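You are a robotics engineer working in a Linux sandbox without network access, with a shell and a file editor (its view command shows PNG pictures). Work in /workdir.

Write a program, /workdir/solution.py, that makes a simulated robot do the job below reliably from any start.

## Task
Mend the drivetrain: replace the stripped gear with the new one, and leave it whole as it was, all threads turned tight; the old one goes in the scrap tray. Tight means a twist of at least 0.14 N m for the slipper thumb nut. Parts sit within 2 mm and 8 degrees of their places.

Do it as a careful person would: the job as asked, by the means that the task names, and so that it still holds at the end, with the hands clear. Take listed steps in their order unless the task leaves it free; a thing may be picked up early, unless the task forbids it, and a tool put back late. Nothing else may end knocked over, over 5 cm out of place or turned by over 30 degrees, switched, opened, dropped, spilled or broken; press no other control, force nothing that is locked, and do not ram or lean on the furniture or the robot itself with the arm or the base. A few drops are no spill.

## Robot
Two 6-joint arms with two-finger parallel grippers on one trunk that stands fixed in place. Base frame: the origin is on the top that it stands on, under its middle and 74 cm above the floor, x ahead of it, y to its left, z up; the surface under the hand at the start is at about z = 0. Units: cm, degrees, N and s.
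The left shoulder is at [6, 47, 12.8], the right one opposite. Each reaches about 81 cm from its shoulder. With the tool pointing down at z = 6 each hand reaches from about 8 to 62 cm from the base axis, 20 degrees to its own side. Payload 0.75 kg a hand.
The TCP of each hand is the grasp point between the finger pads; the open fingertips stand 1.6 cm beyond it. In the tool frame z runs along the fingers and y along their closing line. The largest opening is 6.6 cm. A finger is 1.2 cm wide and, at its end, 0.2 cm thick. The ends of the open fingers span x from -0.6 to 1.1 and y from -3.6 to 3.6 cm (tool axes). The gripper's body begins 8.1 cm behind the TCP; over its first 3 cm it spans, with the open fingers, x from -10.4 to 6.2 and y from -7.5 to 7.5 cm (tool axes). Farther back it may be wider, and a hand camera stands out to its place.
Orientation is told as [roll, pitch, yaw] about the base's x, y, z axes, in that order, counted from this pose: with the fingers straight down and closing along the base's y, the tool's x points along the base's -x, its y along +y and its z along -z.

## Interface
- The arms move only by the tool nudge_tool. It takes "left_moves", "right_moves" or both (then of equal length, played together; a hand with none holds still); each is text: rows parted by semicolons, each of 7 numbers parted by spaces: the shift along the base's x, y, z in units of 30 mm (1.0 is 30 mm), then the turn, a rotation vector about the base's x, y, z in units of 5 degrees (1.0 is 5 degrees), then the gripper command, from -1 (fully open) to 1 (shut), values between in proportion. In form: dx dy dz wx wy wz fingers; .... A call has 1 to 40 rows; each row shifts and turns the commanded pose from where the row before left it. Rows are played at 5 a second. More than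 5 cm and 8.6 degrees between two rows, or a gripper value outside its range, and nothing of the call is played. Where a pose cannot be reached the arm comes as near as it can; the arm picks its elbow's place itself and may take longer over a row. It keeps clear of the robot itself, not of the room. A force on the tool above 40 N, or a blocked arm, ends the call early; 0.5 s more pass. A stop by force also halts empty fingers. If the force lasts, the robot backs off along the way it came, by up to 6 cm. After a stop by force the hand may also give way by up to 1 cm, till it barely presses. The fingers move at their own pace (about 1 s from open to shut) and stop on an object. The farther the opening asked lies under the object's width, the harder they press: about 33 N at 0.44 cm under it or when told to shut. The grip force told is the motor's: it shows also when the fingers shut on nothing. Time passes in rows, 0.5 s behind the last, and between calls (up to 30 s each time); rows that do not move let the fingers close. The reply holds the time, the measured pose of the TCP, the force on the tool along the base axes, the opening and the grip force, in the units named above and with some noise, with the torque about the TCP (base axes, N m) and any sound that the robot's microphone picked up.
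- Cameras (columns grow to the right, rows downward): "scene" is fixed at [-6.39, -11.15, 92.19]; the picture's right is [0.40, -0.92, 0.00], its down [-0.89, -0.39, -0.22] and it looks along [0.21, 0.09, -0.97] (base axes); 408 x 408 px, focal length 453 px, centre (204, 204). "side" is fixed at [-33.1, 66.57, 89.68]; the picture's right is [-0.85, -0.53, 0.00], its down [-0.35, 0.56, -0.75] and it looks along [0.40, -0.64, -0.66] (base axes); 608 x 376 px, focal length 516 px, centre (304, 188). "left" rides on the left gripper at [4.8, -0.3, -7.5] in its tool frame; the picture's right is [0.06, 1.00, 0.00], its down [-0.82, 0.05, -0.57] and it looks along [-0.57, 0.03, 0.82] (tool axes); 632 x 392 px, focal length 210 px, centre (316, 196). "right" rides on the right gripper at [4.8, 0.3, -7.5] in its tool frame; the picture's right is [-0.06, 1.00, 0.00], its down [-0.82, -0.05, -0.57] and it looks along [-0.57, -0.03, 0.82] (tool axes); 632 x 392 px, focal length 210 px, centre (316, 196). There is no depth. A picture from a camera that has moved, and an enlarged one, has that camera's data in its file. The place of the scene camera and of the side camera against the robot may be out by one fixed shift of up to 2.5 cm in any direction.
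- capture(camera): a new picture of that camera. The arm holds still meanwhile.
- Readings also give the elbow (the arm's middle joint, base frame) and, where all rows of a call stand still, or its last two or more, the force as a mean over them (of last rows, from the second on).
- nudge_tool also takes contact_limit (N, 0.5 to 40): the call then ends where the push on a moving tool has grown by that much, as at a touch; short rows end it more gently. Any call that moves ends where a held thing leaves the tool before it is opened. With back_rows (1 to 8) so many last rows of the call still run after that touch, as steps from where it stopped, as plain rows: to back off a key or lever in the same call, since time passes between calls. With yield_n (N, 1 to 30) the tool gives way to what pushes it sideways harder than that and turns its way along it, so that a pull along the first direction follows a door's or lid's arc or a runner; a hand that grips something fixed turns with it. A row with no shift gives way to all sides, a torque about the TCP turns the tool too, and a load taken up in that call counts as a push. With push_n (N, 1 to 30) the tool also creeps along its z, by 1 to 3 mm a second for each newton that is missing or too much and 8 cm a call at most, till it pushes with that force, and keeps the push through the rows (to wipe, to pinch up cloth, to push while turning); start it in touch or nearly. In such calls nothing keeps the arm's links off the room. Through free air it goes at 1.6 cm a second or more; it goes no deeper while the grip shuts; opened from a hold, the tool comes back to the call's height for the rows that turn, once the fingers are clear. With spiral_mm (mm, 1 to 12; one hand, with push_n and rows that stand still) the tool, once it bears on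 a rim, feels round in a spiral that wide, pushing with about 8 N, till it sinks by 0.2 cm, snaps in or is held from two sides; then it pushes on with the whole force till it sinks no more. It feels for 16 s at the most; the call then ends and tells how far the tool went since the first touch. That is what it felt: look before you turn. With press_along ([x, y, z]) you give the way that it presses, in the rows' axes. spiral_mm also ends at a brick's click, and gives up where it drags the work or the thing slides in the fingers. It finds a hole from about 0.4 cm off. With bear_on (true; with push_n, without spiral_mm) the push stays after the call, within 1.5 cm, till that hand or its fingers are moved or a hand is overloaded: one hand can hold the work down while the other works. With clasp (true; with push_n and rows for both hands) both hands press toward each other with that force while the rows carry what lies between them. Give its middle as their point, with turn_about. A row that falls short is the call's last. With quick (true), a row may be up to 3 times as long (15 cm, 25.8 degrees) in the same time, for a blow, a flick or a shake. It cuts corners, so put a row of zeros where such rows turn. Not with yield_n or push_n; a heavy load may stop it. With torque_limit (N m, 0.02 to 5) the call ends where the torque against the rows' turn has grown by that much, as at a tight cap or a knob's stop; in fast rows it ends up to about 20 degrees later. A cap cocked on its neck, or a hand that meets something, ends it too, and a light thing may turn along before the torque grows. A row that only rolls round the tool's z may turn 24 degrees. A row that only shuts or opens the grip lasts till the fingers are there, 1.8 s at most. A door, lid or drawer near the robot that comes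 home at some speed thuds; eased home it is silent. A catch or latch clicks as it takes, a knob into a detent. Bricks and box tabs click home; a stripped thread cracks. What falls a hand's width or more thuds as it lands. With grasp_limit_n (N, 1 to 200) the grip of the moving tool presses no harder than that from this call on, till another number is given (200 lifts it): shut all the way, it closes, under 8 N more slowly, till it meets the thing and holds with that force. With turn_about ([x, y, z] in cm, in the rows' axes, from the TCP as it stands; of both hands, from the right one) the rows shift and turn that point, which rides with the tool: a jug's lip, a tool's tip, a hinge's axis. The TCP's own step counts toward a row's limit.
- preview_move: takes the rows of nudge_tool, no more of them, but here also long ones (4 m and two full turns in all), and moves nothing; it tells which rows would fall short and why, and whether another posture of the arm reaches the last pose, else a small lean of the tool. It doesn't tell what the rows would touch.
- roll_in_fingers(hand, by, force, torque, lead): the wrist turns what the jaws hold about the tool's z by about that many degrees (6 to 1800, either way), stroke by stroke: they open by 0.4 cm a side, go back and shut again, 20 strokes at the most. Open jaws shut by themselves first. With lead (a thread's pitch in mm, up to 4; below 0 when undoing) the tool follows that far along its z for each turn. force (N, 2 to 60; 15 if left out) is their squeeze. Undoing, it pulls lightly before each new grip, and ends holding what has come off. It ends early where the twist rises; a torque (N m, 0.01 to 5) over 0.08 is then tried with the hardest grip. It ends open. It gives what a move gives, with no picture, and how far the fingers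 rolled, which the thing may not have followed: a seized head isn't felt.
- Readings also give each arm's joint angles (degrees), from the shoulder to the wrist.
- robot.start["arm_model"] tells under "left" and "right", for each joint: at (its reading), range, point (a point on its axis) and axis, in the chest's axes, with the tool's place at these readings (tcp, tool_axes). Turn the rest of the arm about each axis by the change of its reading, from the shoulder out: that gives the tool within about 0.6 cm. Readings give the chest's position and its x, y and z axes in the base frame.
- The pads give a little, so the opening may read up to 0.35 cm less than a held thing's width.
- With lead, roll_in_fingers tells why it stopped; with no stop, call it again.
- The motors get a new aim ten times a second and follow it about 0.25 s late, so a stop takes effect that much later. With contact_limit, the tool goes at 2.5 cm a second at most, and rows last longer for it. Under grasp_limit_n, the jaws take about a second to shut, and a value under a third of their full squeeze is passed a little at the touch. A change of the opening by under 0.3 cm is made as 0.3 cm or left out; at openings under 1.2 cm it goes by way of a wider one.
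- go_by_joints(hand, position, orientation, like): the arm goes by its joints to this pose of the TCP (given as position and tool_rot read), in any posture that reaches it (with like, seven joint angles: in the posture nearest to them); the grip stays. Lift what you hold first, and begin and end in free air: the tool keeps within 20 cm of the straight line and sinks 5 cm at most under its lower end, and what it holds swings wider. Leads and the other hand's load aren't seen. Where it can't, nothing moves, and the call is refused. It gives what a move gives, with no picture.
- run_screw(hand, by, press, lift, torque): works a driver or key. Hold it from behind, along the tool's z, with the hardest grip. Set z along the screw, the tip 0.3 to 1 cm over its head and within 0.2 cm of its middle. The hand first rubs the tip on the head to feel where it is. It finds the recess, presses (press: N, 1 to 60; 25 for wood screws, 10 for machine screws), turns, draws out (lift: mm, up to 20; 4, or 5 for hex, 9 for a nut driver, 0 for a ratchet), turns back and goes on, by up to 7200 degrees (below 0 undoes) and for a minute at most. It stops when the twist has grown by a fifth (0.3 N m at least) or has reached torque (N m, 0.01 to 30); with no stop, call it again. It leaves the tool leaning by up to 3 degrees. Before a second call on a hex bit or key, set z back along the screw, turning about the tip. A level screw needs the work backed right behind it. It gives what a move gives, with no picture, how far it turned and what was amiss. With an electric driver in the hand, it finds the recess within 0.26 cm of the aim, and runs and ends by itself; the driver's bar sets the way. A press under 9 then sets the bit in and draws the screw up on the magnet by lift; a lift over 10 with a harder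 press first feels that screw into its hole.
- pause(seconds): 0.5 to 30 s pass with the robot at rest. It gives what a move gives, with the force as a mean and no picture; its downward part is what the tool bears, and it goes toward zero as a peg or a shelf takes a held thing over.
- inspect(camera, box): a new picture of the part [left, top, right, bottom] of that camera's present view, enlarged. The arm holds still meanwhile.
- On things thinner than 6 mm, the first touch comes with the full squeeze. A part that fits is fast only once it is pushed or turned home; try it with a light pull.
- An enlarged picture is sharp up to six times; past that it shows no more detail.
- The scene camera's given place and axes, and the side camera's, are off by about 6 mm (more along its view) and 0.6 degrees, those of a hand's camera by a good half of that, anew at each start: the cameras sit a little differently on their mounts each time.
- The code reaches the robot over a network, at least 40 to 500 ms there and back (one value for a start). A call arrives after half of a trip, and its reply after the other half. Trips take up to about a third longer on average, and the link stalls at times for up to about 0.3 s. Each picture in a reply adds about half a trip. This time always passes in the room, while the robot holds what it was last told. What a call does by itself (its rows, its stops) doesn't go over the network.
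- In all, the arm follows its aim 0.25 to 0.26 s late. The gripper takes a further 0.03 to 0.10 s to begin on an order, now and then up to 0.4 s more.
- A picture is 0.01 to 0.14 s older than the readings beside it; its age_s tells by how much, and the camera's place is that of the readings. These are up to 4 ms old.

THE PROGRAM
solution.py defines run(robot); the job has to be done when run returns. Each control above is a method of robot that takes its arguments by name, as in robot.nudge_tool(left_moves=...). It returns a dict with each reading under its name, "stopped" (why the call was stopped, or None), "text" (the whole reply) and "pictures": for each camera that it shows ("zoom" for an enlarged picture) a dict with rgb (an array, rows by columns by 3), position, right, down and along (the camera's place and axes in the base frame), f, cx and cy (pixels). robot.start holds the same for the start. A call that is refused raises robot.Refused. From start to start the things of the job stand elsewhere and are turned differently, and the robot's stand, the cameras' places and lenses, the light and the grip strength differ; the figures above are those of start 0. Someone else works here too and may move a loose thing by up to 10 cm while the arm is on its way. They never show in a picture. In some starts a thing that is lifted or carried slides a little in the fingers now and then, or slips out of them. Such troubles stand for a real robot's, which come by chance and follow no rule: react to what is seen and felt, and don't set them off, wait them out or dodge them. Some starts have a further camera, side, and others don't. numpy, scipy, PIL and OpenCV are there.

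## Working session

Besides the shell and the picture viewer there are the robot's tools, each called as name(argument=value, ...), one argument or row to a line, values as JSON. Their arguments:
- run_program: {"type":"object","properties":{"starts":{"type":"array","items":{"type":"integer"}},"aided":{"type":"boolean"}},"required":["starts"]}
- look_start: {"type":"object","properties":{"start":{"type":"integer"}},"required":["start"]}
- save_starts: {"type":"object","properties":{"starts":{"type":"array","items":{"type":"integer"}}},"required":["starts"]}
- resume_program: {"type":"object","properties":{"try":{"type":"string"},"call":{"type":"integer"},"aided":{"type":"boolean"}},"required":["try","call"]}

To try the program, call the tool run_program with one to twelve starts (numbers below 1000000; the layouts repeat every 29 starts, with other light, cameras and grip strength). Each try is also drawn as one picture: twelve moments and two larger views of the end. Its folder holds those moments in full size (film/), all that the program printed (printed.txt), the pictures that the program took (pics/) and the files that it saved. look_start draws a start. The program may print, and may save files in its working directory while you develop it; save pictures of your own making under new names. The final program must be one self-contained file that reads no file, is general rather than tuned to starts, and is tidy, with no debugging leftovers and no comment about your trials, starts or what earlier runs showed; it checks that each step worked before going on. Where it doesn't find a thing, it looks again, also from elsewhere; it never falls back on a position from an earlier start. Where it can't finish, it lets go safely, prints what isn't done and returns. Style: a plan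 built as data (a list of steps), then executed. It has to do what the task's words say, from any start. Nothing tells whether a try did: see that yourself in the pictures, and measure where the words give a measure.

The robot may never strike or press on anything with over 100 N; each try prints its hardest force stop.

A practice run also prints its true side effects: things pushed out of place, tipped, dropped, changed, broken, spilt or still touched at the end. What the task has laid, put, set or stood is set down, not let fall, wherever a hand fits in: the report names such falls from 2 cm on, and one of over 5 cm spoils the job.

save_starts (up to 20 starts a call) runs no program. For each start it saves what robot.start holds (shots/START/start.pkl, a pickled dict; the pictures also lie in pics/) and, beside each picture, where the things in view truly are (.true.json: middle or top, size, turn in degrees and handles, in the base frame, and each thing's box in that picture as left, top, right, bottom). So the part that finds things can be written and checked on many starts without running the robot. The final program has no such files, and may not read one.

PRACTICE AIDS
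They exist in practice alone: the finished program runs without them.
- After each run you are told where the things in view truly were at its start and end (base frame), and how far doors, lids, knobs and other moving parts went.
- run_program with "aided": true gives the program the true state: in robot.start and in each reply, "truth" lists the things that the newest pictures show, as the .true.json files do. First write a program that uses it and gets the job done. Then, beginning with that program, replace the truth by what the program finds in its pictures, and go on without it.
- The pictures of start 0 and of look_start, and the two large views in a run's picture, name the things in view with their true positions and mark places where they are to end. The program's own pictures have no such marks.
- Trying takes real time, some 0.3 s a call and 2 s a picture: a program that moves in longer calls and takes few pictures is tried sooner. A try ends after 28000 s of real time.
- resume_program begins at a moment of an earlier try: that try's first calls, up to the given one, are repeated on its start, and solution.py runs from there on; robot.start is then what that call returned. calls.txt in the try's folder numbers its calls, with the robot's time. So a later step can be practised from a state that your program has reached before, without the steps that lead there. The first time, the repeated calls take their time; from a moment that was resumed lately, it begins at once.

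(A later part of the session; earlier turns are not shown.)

View /workdir/dev/m.png

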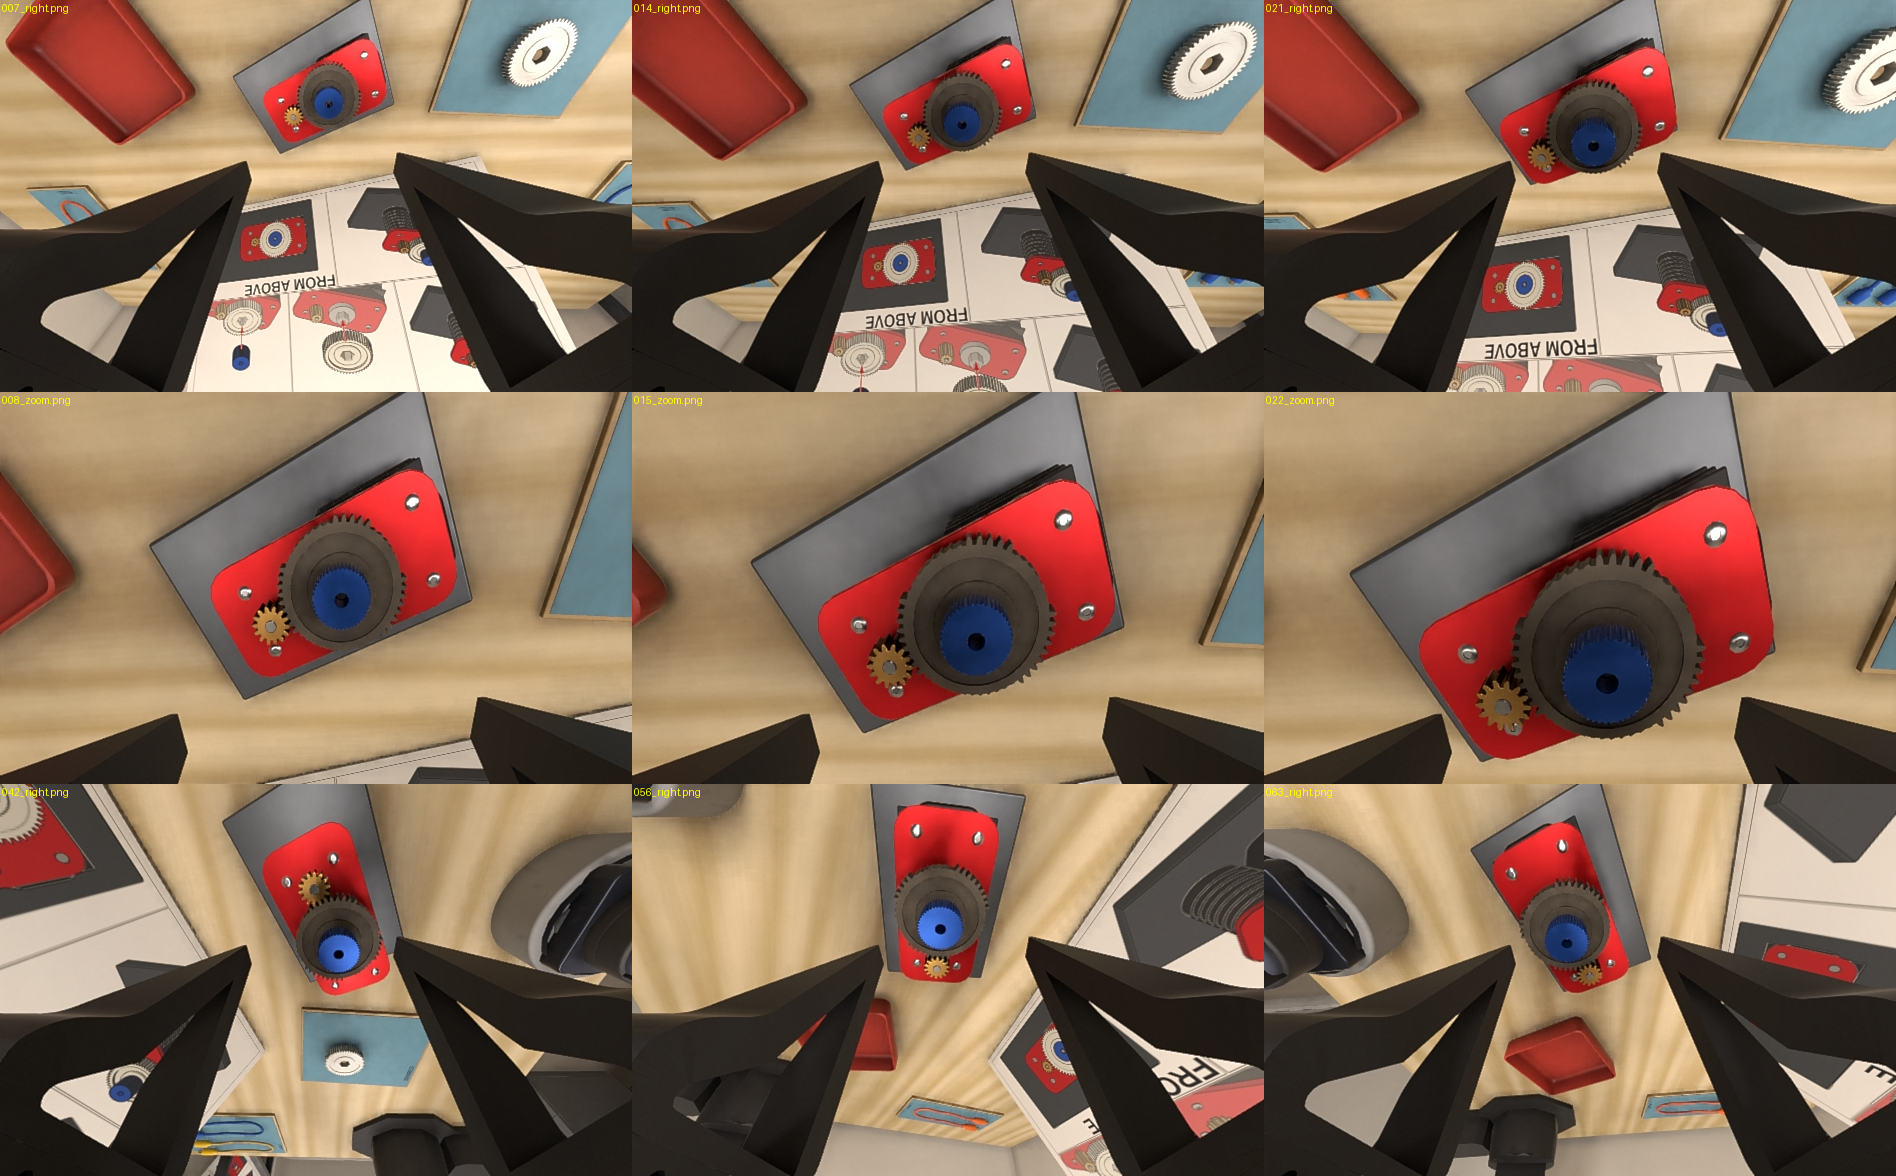

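```bash
cd /workdir; cat > dev/vis0.py <<'E'
import numpy as np, cv2, json
from PIL import Image
from scipy.spatial.transform import Rotation as Rot
from scipy.optimize import least_squares
from scipy.ndimage import map_coordinates, gaussian_filter1d
def load(path):
    d=json.load(open(path+'.json')); d={k:np.array(v) if isinstance(v,list) else v for k,v in d.items()}
    d['rgb']=np.array(Image.open(path+'.png').convert('RGB')); return d
def pose(R=np.eye(3),t=(0,0,0)):
    T=np.eye(4);T[:3,:3]=R;T[:3,3]=t;return T
def rz(d): return Rot.from_euler('z',d,degrees=True).as_matrix()
def camT(p):
    R=np.array([p['right'],p['down'],p['along']],float).T
    return pose(Rot.from_matrix(R).as_matrix(),p['position'])
def ap(T,P): return P@T[:3,:3].T+T[:3,3]
def proj(p,M,P):
    q=ap(M,P); return q[...,:2]/q[...,2:]*p['f']+[p['cx'],p['cy']]
def step(x): return pose(Rot.from_rotvec(x[3:6]).as_matrix(),x[:3])
inv=np.linalg.inv
E
cat > dev/ba1.py <<'E'
from vis0 import *
# hand-clicked points, as a first guess
P='../runs/005_start0/pics/'
obs={
P+'008_zoom':dict(s1=(245,201),s2=(275,258),s3=(412,110),s4=(433,187),pin=(270,234),nut=(341,208),b1=(150,154),b2=(245,307),b4=(472,208)),
P+'015_zoom':dict(s1=(227,233),s2=(264,299),s3=(431,127),s4=(455,219),pin=(257,274),nut=(344,249),b1=(119,170),b2=(231,340),b4=(492,234)),
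P+'022_zoom':dict(s1=(204,261),s3=(451,141),s4=(475,250),pin=(239,315),nut=(343,291),b1=(86,181)),
P+'056_right':dict(s1=(282,178),s2=(324,181),s3=(284,46),s4=(346,54),pin=(304,184),nut=(308,145)),
'../runs/004_start0/pics/001_zoom':dict(s1=(273,211),s2=(278,141),s3=(75,203),s4=(80,128),pin=(257,161),nut=(171,146),b1=(391,346),b2=(399,111),b4=(36,93),b3=(20,325)),
'../runs/004_start0/pics/003_zoom':dict(s1=(353,78),s3=(312,194),s4=(246,184),pin=(317,62),nut=(297,87),b3=(381,328),b4=(169,290),b1=(452,100)),
}
def pts(m):
    sx1,sx2,sy,sz,px,pz,bx,bz=m
    return dict(s1=(sx1,-sy,sz),s2=(sx1,sy,sz),s3=(sx2,-sy,sz),s4=(sx2,sy,sz),pin=(px,0,pz),nut=(0,0,9.9),b1=(bx+7.5,-5,bz),b2=(bx+7.5,5,bz),b3=(bx-7.5,-5,bz),b4=(bx-7.5,5,bz))
W=pose(rz(-69),(19.3,-.7,0))
pics={k:load(k) for k in obs}
def res(x):
    p=pts(x[:8]);r=[]
    for i,k in enumerate(obs):
        M=inv(camT(pics[k]))@W@step(x[8+6*i:14+6*i])
        for n,uv in obs[k].items(): r+=list(proj(pics[k],M,np.array(p[n]))-np.array(uv)-.5)
        r+=list(x[8+6*i+3:14+6*i]*(5 if i<4 else 50))
    return np.array(r)
s=least_squares(res,np.r_[4,-3.5,1.4,7.1,3.1,8.5,1.6,1.2,np.zeros(6*len(obs))],loss='soft_l1')
print(s.x[:8].round(2)); print(res(s.x).round(1))
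for i,k in enumerate(obs):
    x=s.x[8+6*i:14+6*i]; print(k,(ap(step(x),np.array([0,0,9.9]))-[0,0,9.9]).round(2),np.degrees(x[3:]).round(1))
E
cd dev; python3 ba1.py
```

```text
[ 4.05 -3.58  1.48  7.05  3.29  8.59  1.76  1.3 ]
[-0.8 -1.6  1.4  1.5 -0.6  0.7  0.1 -0.4  0.5  0.  -0.1 -0.1 -0.2 -0.4
  0.2  0.2  0.1  0.1 -0.1  0.3  0.1 -1.1 -2.3  1.4  0.5  0.1  0.7 -0.4
 -0.8  0.2  0.5 -0.1 -0.1 -0.4 -0.3  1.2  0.2 -0.1  0.4 -0.1  0.3  0.
 -1.  -0.9 -0.1  1.3  0.6 -1.2  0.2 -0.6  0.   0.7  0.   0.5 -0.1  0.3
  0.   0.3 -0.   0.1  0.3  0.2 -0.2 -0.4  0.  -0.3 -0.2  0.2  0.2 -0.2
  0.4 -0.1  0.6  1.5 -1.1 -2.  -0.2 -1.1 -0.4  0.5  0.4  0.7 -0.1 -0.4
  0.1 -0.4 -0.4  0.5  0.5 -0.8  0.3  0.8  0.1  0.6 -0.4  0.3 -0.2 -0.4
 -0.2  1.5 -0.1 -0.  -1.4  0.1  1.6 -0.6 -1.1 -0.4  3.   0.1  0.2  0.3
 -0.4 -0.4]
../runs/005_start0/pics/008_zoom [-1.39 -0.83  0.6 ] [-1.1  3.8  0.8]
../runs/005_start0/pics/015_zoom [-1.24 -0.76  0.69] [-1.2  3.6  0.5]
../runs/005_start0/pics/022_zoom [-1.08 -0.65  0.67] [-1.5  3.7  0.4]
../runs/005_start0/pics/056_right [-0.94 -0.46  0.76] [-1.9  4.  -0.7]
../runs/004_start0/pics/001_zoom [-0.78  0.89  0.49] [ 0.1  0.7 -0.5]
../runs/004_start0/pics/003_zoom [-0.53  0.82 -0.72] [ 0.4 -0.5 -0.5]
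```

```bash
cd /workdir/dev; python3 -c "
from vis0 import *
p=load('../runs/005_start0/pics/022_zoom')['rgb']
a=cv2.resize(p[120:330,70:330],None,fx=4,fy=4,interpolation=cv2.INTER_NEAREST)
b=cv2.resize(p[150:360,300:560],None,fx=4,fy=4,interpolation=cv2.INTER_NEAREST)
Image.fromarray(np.hstack([a,b])).save('m.png')
print(p[280,150:175].T); print(p[200,92:112].T)
"
```

```text
[[131 131 132 103  63  68  81  79  79  80  85 108 137 149 162 168 169 169
  168 168 169 169 169 168 168]
 [108 108 112  89  54  64  78  77  76  75  72  70  61  37  29  28  28  28
   27  28  28  29  29  28  28]
 [ 79  81  88  71  44  58  75  75  75  74  71  68  59  35  29  29  28  28
   27  27  28  28  29  28  27]]
[[138 135 134 135 130  92  61  72  92  94  92  93  94  94  94  93  94  95
   95  95]
 [113 112 112 113 111  78  52  67  90  92  90  91  92  92  92  91  92  93
   93  94]
 [ 85  84  84  87  89  62  42  63  88  90  89  90  90  91  91  90  91  92
   91  92]]
```

View /workdir/dev/m.png

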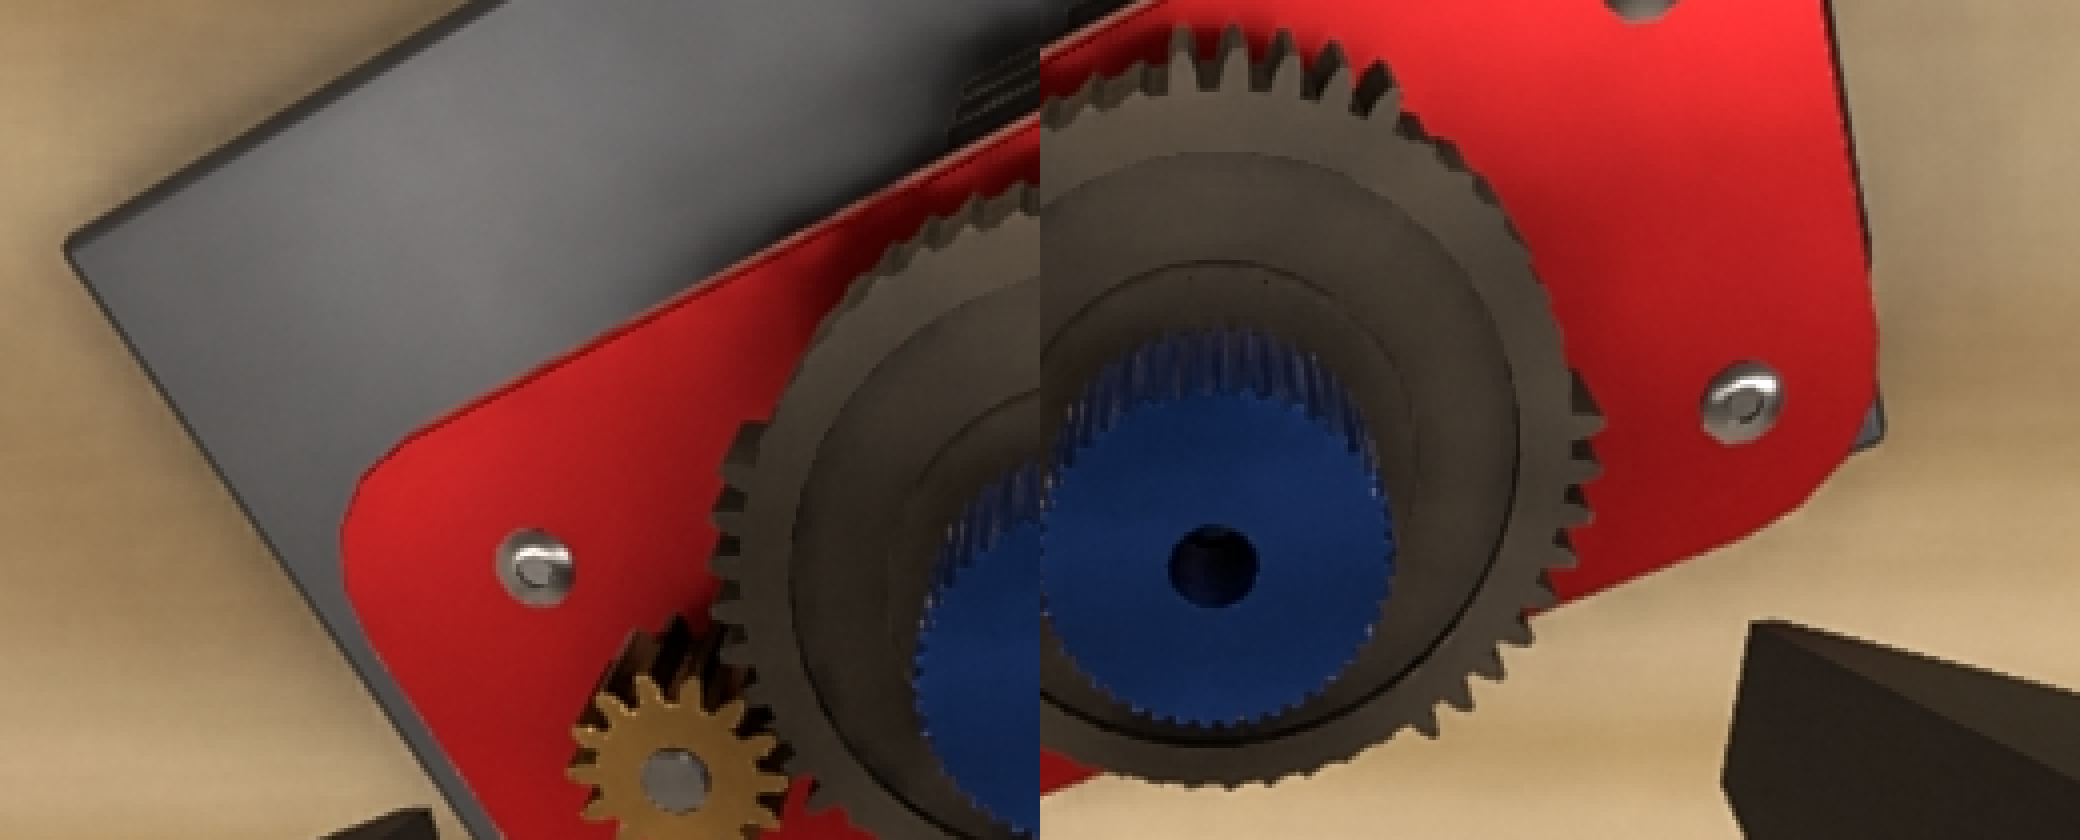

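```bash
cd /workdir/dev; cat > trk0.py <<'E'
from vis0 import *
def ring(r,n=48,c=(0,0)):
    a=np.arange(n)*2*np.pi/n; u=np.c_[np.cos(a),np.sin(a)]; return u*r+c,u
def polygon(V,counts):
    P=[];N=[]
    for a,b,k in zip(V,np.roll(V,-1,0),counts):
        d=b-a; s=(np.arange(k)+.5)/k
        if k>2: s=.03+.94*s
        P.append(a+s[:,None]*d); N.append(np.tile([d[1],-d[0]]/np.linalg.norm(d),(k,1)))
    return np.vstack(P),np.vstack(N)
def rrect(x0,x1,hw,rc):
    V=[]
    for k,(cx,cy) in enumerate([(x1-rc,hw-rc),(x0+rc,hw-rc),(x0+rc,rc-hw),(x1-rc,rc-hw)]):
        for j in range(4):
            a=np.radians(90*k+30*j); V.append((cx+rc*np.cos(a),cy+rc*np.sin(a)))
    return polygon(np.array(V),[2,2,2,32,2,2,2,14]*2)
def rect(x0,x1,hw): return polygon(np.array([(x1,hw),(x0,hw),(x0,-hw),(x1,-hw)]),[36,24]*2)
CH=dict(red=(1,-1.3,0),notred=(-1,1.3,0),base=(-1,-.3,.6),blue=(-1,0,1),dark=(0,0,-1))
def model(m,nut=True):
    L=[(*rrect(m['x0'],m['x1'],m['hw'],m['rc']),m['pz']-m['pt'],m['pz'],'red',0),
       (*rect(m['bx']-m['bl'],m['bx']+m['bl'],m['bw']),m['bb'],m['bz'],'base',1)]
    for x in (m['s1'],m['s2']):
        for y in (-m['sy'],m['sy']): L.append((*ring(m['sr'],10,(x,y)),m['pz'],m['pz']+m['sh'],'notred',2))
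    if nut:
        L.append((*ring(m['nr'],48),m['nz'],m['nz'],'blue',3)); L.append((*ring(m['hr'],16),m['nz'],m['nz'],'dark',4))
    return L
def hidden(P,C,occ):
    h=np.zeros(len(P),bool)
    for (cx,cy,r,z0,z1) in occ:
        for z in np.linspace(z0,z1,4):
            s=(z-P[:,2])/(C[2]-P[:,2]); q=P[:,:2]+s[:,None]*(C[:2]-P[:,:2])
            h|=(s>1e-3)&(np.hypot(q[:,0]-cx,q[:,1]-cy)<r)
    return h
def points(L,C):
    P=[];N=[]
    for xy,n,z0,z1,ch,g in L:
        side=((C[:2]-xy)*n).sum(1)>0
        P.append(np.c_[xy,np.where(side,z0,z1)]);N.append(np.c_[n,np.zeros(len(n))])
    return np.vstack(P),np.vstack(N)
def measure(p,M,L,reach,occ):
    C=inv(M)[:3,3]; P,N=points(L,C)
    W=np.vstack([np.tile(CH[l[4]],(len(l[0]),1)) for l in L]); G=np.concatenate([[l[5]]*len(l[0]) for l in L])
    uv=proj(p,M,P); t=proj(p,M,P+.01*np.cross([0,0,1],N))-uv; t/=np.linalg.norm(t,axis=1)[:,None]
    n=np.c_[t[:,1],-t[:,0]]; n*=np.sign(((proj(p,M,P+.01*N)-uv)*n).sum(1))[:,None]
    s=np.arange(-reach-2,reach+2.01,.5)
    xy=uv[:,None,None]+s[None,:,None,None]*n[:,None,None]+np.array([-1,0,1.])[None,None,:,None]*t[:,None,None]-.5
    h,w=p['rgb'].shape[:2]
    prof=cv2.remap(p['rgb'].astype(np.float32),xy.reshape(len(P),-1,2).astype(np.float32),None,cv2.INTER_LINEAR,borderMode=cv2.BORDER_REPLICATE).reshape(len(P),len(s),3,3).mean(2)
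    g=-gaussian_filter1d((prof*W[:,None]).sum(2),1.5,axis=1,order=1)[:,3:-3]; s=s[3:-3]
    k=g.argmax(1); i=np.arange(len(P)); kk=np.clip(k,1,len(s)-2)
    a,b,c=g[i,kk-1],g[i,kk],g[i,kk+1]
    d=s[kk]+.25*(a-c)/np.minimum(a-2*b+c,-1e-6)
    ok=(k==kk)&(b>3)&(uv>3).all(1)&(uv<[w-3,h-3]).all(1)&~hidden(P,C,occ)
    x0,x1,hw=-5.3,5.5,2.9
    sB=(7-P[:,2])/(C[2]-P[:,2]); q=P[:,:2]+sB[:,None]*(C[:2]-P[:,:2])
    ok&=~((G==1)&(q[:,0]>x0)&(q[:,0]<x1)&(abs(q[:,1])<hw))
    ok&=~((G==3)&(((C[:2]-P[:,:2])*N[:,:2]).sum(1)>0))
    return dict(ok=ok,uv=uv+d[:,None]*n,n=n,G=G,C=C)
def resid(p,M,L,me):
    P,_=points(L,me['C']); return ((proj(p,M,P)-me['uv'])*me['n']).sum(1)[me['ok']]
OCC=[(0,0,2.6,7.5,8.5),(0,0,1.15,8.5,9.85),(3.25,0,.95,7.1,8.6)]
def fit(p,M,L,occ=OCC,reaches=(16,10,6,4,3)):
    for reach in reaches:
        me=measure(p,M,L,reach,occ)
        s=least_squares(lambda x:np.r_[resid(p,M@step(x),L,me),x[3:]*20],np.zeros(6),loss='cauchy',f_scale=max(.5,reach/6)); M=M@step(s.x)
    return M,me
def draw(p,M,L,me,k=2):
    im=cv2.resize(p['rgb'],None,fx=k,fy=k); P,_=points(L,me['C']); uv=proj(p,M,P); r=((uv-me['uv'])*me['n']).sum(1)
    for u,o,e in zip(uv,me['ok'],r): cv2.circle(im,tuple(np.clip(u*k,-9999,9999).astype(int).tolist()),2,(0,255,0) if o and abs(e)<1 else (255,255,0) if o else (255,0,255),-1)
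    return im
E
cat > ba2.py <<'E'
from trk0 import *
import pickle
m=dict(x0=-4.9,x1=5.3,hw=2.6,rc=1.2,pz=7.0,pt=.3,bx=1.7,bl=7.5,bw=5,bz=1.2,bb=0.05,s1=4.05,s2=-3.58,sy=1.48,sr=.28,sh=.05,nr=1.07,hr=.25,nz=9.9)
W=pose(rz(-69),(19.3,-.7,0))
P='../runs/005_start0/pics/'
names=[P+'%03d_zoom'%k for k in (8,15,22,29,36,43,50,57,64)]+['../runs/004_start0/pics/001_zoom','../runs/004_start0/pics/003_zoom']
pics=[load(n) for n in names]; Ms=[]
def around(d,w): return pose(t=(0,0,9.9))@step(np.r_[d,np.radians(w)])@pose(t=(0,0,-9.9))
for i,p in enumerate(pics):
    E=around([-1.1,-.65,.67],[-1.5,3.7,.2]) if i<9 else around([-.78,.89,.49],[.1,.7,-.5]) if i==9 else around([-.53,.82,-.72],[.4,-.5,-.5])
    Ms.append(fit(p,inv(camT(p))@W@E,model(m),reaches=(24,16,10,6))[0])
keys=[k for k in m if k not in('bl','nz','bb')]
for reach in (6,4,3,3,2):
    mes=[measure(p,M,model(m),reach,OCC) for p,M in zip(pics,Ms)]
    def res(x):
        mm=dict(m,**dict(zip(keys,x))); L=model(mm)
        return np.concatenate([resid(p,M@step(x[len(keys)+6*i:][:6]),L,me) for i,(p,M,me) in enumerate(zip(pics,Ms,mes))])
    s=least_squares(res,np.r_[[m[k] for k in keys],np.zeros(6*len(pics))],loss='cauchy',f_scale=.5,max_nfev=15)
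    m.update(zip(keys,s.x)); Ms=[M@step(s.x[len(keys)+6*i:][:6]) for i,M in enumerate(Ms)]
    print({k:round(float(v),3) for k,v in m.items()},np.median(abs(s.fun)))
for p,M in zip(pics,Ms):
    T=camT(p)@M; print((ap(T,np.array([0,0,9.9]))-[19.3,-.7,9.9]).round(2),Rot.from_matrix(T[:3,:3]@W[:3,:3].T).as_rotvec(degrees=True).round(2))
ims=[draw(pics[i],Ms[i],model(m),mes[i],1.5) for i in (0,2,5,7)]
Image.fromarray(np.vstack([np.hstack(ims[:2]),np.hstack(ims[2:])])).save('m.png')
E
time python3 ba2.py
```

```text
{'x0': -4.627, 'x1': 5.582, 'hw': 2.588, 'rc': 1.142, 'pz': 7.031, 'pt': 0.393, 'bx': 1.61, 'bl': 7.5, 'bw': 4.98, 'bz': 1.477, 'bb': 0.05, 's1': 4.026, 's2': -3.614, 'sy': 1.503, 'sr': 0.283, 'sh': 0.017, 'nr': 1.084, 'hr': 0.269, 'nz': 9.9} 0.17469308136722508
{'x0': -4.613, 'x1': 5.623, 'hw': 2.599, 'rc': 1.157, 'pz': 7.0, 'pt': 0.26, 'bx': 1.619, 'bl': 7.5, 'bw': 4.984, 'bz': 1.482, 'bb': 0.05, 's1': 4.033, 's2': -3.614, 'sy': 1.505, 'sr': 0.281, 'sh': 0.049, 'nr': 1.084, 'hr': 0.269, 'nz': 9.9} 0.1425381832676348
{'x0': -4.612, 'x1': 5.627, 'hw': 2.601, 'rc': 1.16, 'pz': 6.995, 'pt': 0.218, 'bx': 1.625, 'bl': 7.5, 'bw': 4.985, 'bz': 1.483, 'bb': 0.05, 's1': 4.036, 's2': -3.612, 'sy': 1.506, 'sr': 0.281, 'sh': 0.05, 'nr': 1.084, 'hr': 0.269, 'nz': 9.9} 0.1379659789267891
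{'x0': -4.612, 'x1': 5.627, 'hw': 2.601, 'rc': 1.16, 'pz': 6.995, 'pt': 0.213, 'bx': 1.625, 'bl': 7.5, 'bw': 4.985, 'bz': 1.482, 'bb': 0.05, 's1': 4.037, 's2': -3.612, 'sy': 1.506, 'sr': 0.281, 'sh': 0.05, 'nr': 1.084, 'hr': 0.269, 'nz': 9.9} 0.1345424122956291
{'x0': -4.612, 'x1': 5.627, 'hw': 2.602, 'rc': 1.161, 'pz': 6.995, 'pt': 0.209, 'bx': 1.625, 'bl': 7.5, 'bw': 4.985, 'bz': 1.483, 'bb': 0.05, 's1': 4.037, 's2': -3.612, 'sy': 1.507, 'sr': 0.282, 'sh': 0.049, 'nr': 1.084, 'hr': 0.269, 'nz': 9.9} 0.13152507065366437
[-1.28  1.01  0.64] [2.32 2.36 0.48]
[-1.13  0.88  0.68] [2.31 2.38 0.11]
[-0.99  0.78  0.67] [ 2.29  2.41 -0.15]
[-1.11  0.76  0.65] [ 2.23  2.46 -0.14]
[-1.19  0.65  0.67] [ 2.27  2.39 -0.14]
[-1.21  0.53  0.68] [ 2.25  2.34 -0.13]
[-0.86  0.77  0.66] [ 2.36  2.3  -0.08]
[-0.77  0.68  0.68] [ 2.42  2.3  -0.12]
[-0.72  0.55  0.71] [ 2.33  2.26 -0.12]
[0.57 1.06 0.71] [-0.57  1.48 -0.78]
[ 1.    0.26 -1.25] [ 0.15 -0.03 -0.65]
real	0m10.886s
user	0m15.671s
sys	0m0.124s
```

View /workdir/dev/m.png

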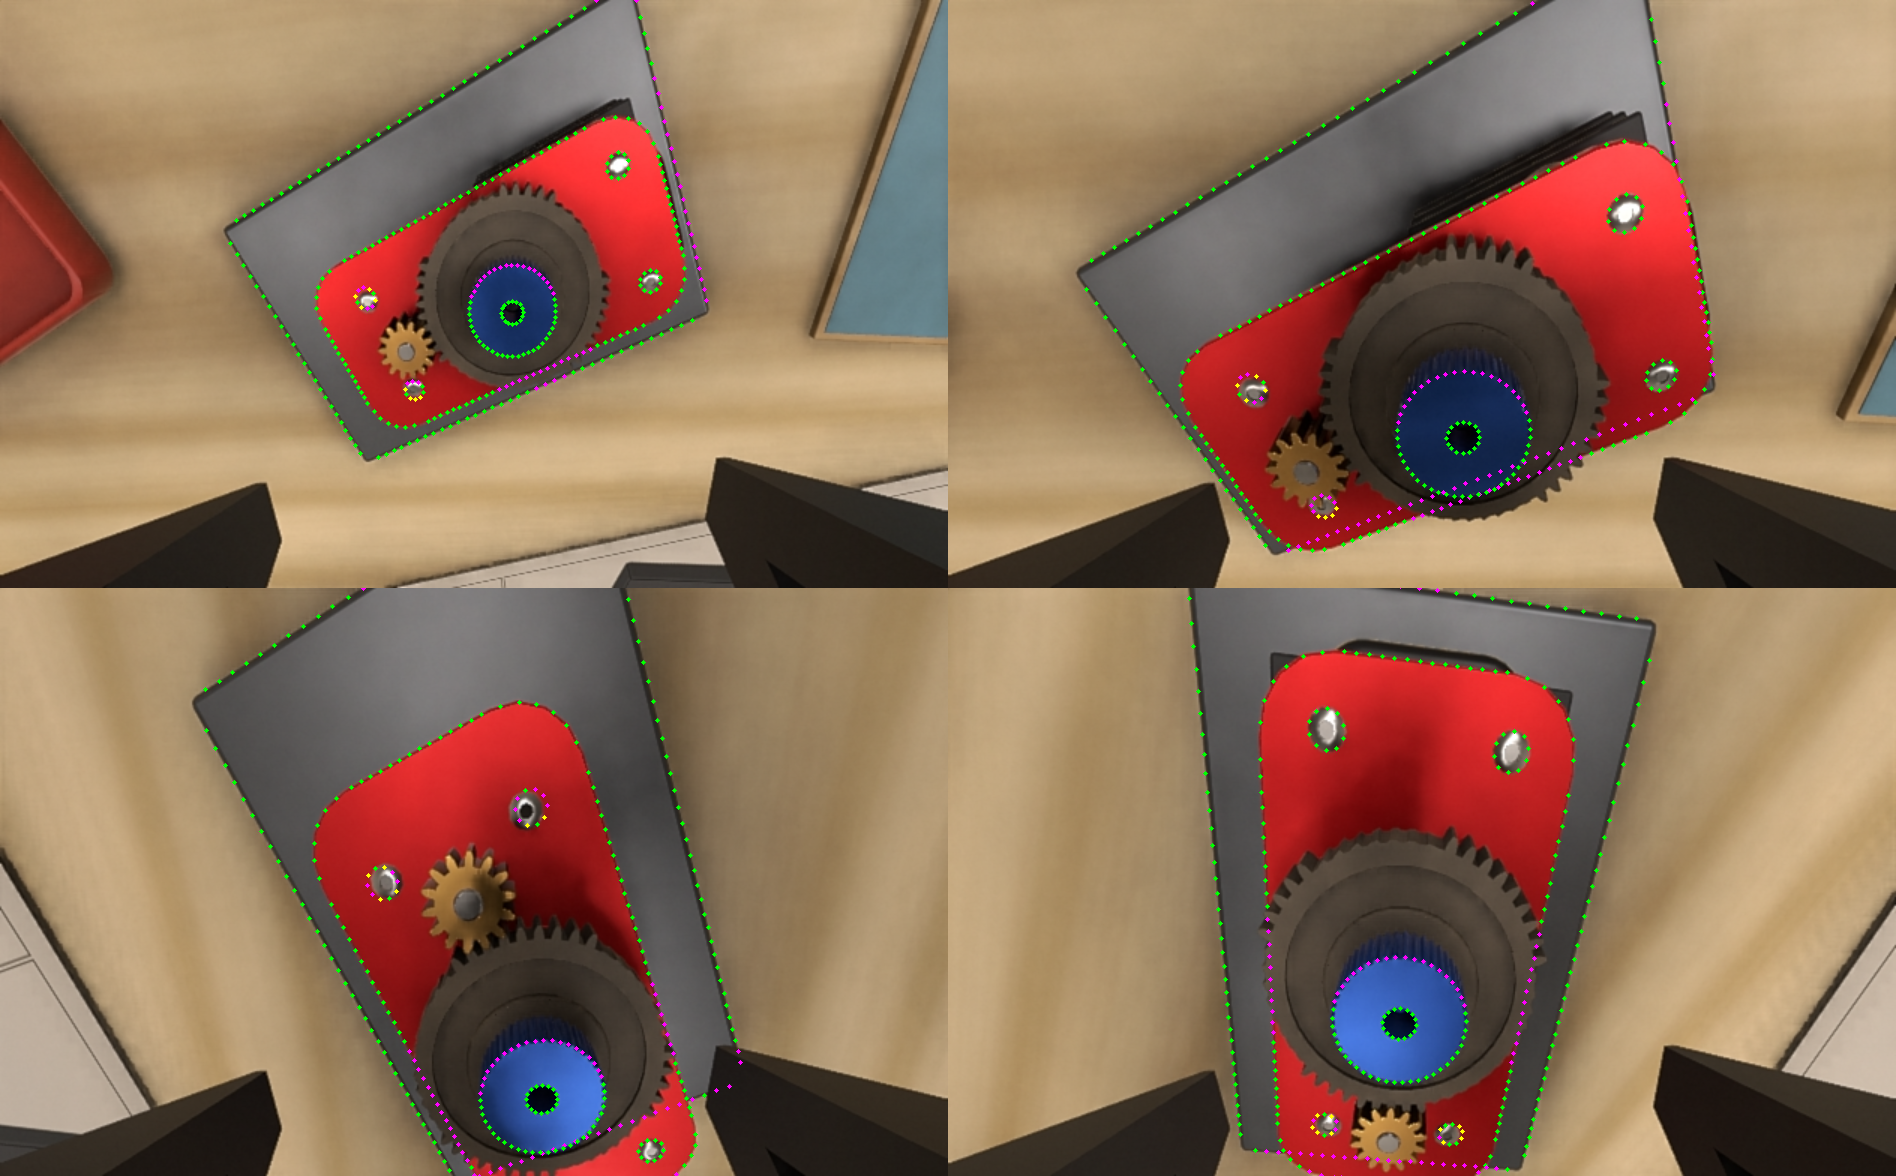

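```bash
cd /workdir/dev; cat > f1.py <<'E'
from trk0 import *
import pickle
R0=np.diag([-1.,1,-1])
def toolT(r,s): return pose(Rot.from_euler('xyz',r[s+'_tool_rot'],degrees=True).as_matrix()@R0,r[s+'_position'])
A={'left':[],'right':[]};ims=[]
for st in range(40):
    d=pickle.load(open(f'../shots/{st}/start.pkl','rb'))
    for s in A:
        p=d['pictures'][s]; X=inv(toolT(d,s))@camT(p); A[s].append(np.r_[X[:3,3],Rot.from_matrix(X[:3,:3]).as_euler('xyz',degrees=True),p['f'],p['rgb'].shape[:2],d[s+'_finger_gap']])
        if st<6:
            k=3; h,w=p['rgb'].shape[:2]; x0,y0=w//2-150,h//2-90
            im=cv2.resize(p['rgb'][y0:y0+150,x0:x0+300],None,fx=k,fy=k,interpolation=cv2.INTER_CUBIC)
            im=(255*(im/255.)**.6).astype(np.uint8)
            for P in [(x,y,z) for x in(-.6,.6) for y in (-3.3,3.3) for z in (1.6,0)]:
                u=(proj(p,inv(X),np.array(P))-[x0,y0])*k; cv2.circle(im,tuple(u.astype(int).tolist()),3,(0,255,0),-1)
            ims.append(im)
np.set_printoptions(suppress=True,linewidth=200)
for s in A: print(s,np.mean(A[s],0).round(3),np.std(A[s],0).round(3),np.min(A[s],0).round(3),np.max(A[s],0).round(3),sep='\n')
Image.fromarray(np.vstack([np.hstack(ims[i:i+2]) for i in range(0,8,2)])).save('m.png')
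E
python3 f1.py
```

```text
left
[  4.801  -0.276  -7.517 -35.118  -0.02   86.6   209.9   392.    632.      6.6  ]
[0.049 0.037 0.028 0.069 0.064 0.073 0.    0.    0.    0.007]
[  4.714  -0.359  -7.56  -35.274  -0.205  86.465 209.9   392.    632.      6.59 ]
[  4.956  -0.209  -7.373 -34.951   0.173  86.793 209.9   392.    632.      6.61 ]
right
[  4.778   0.285  -7.506 -35.105  -0.01   93.455 209.9   392.    632.      6.6  ]
[0.041 0.052 0.033 0.07  0.064 0.069 0.    0.    0.    0.007]
[  4.698   0.208  -7.542 -35.301  -0.109  93.304 209.9   392.    632.      6.59 ]
[  4.868   0.372  -7.333 -34.946   0.204  93.605 209.9   392.    632.      6.61 ]
```

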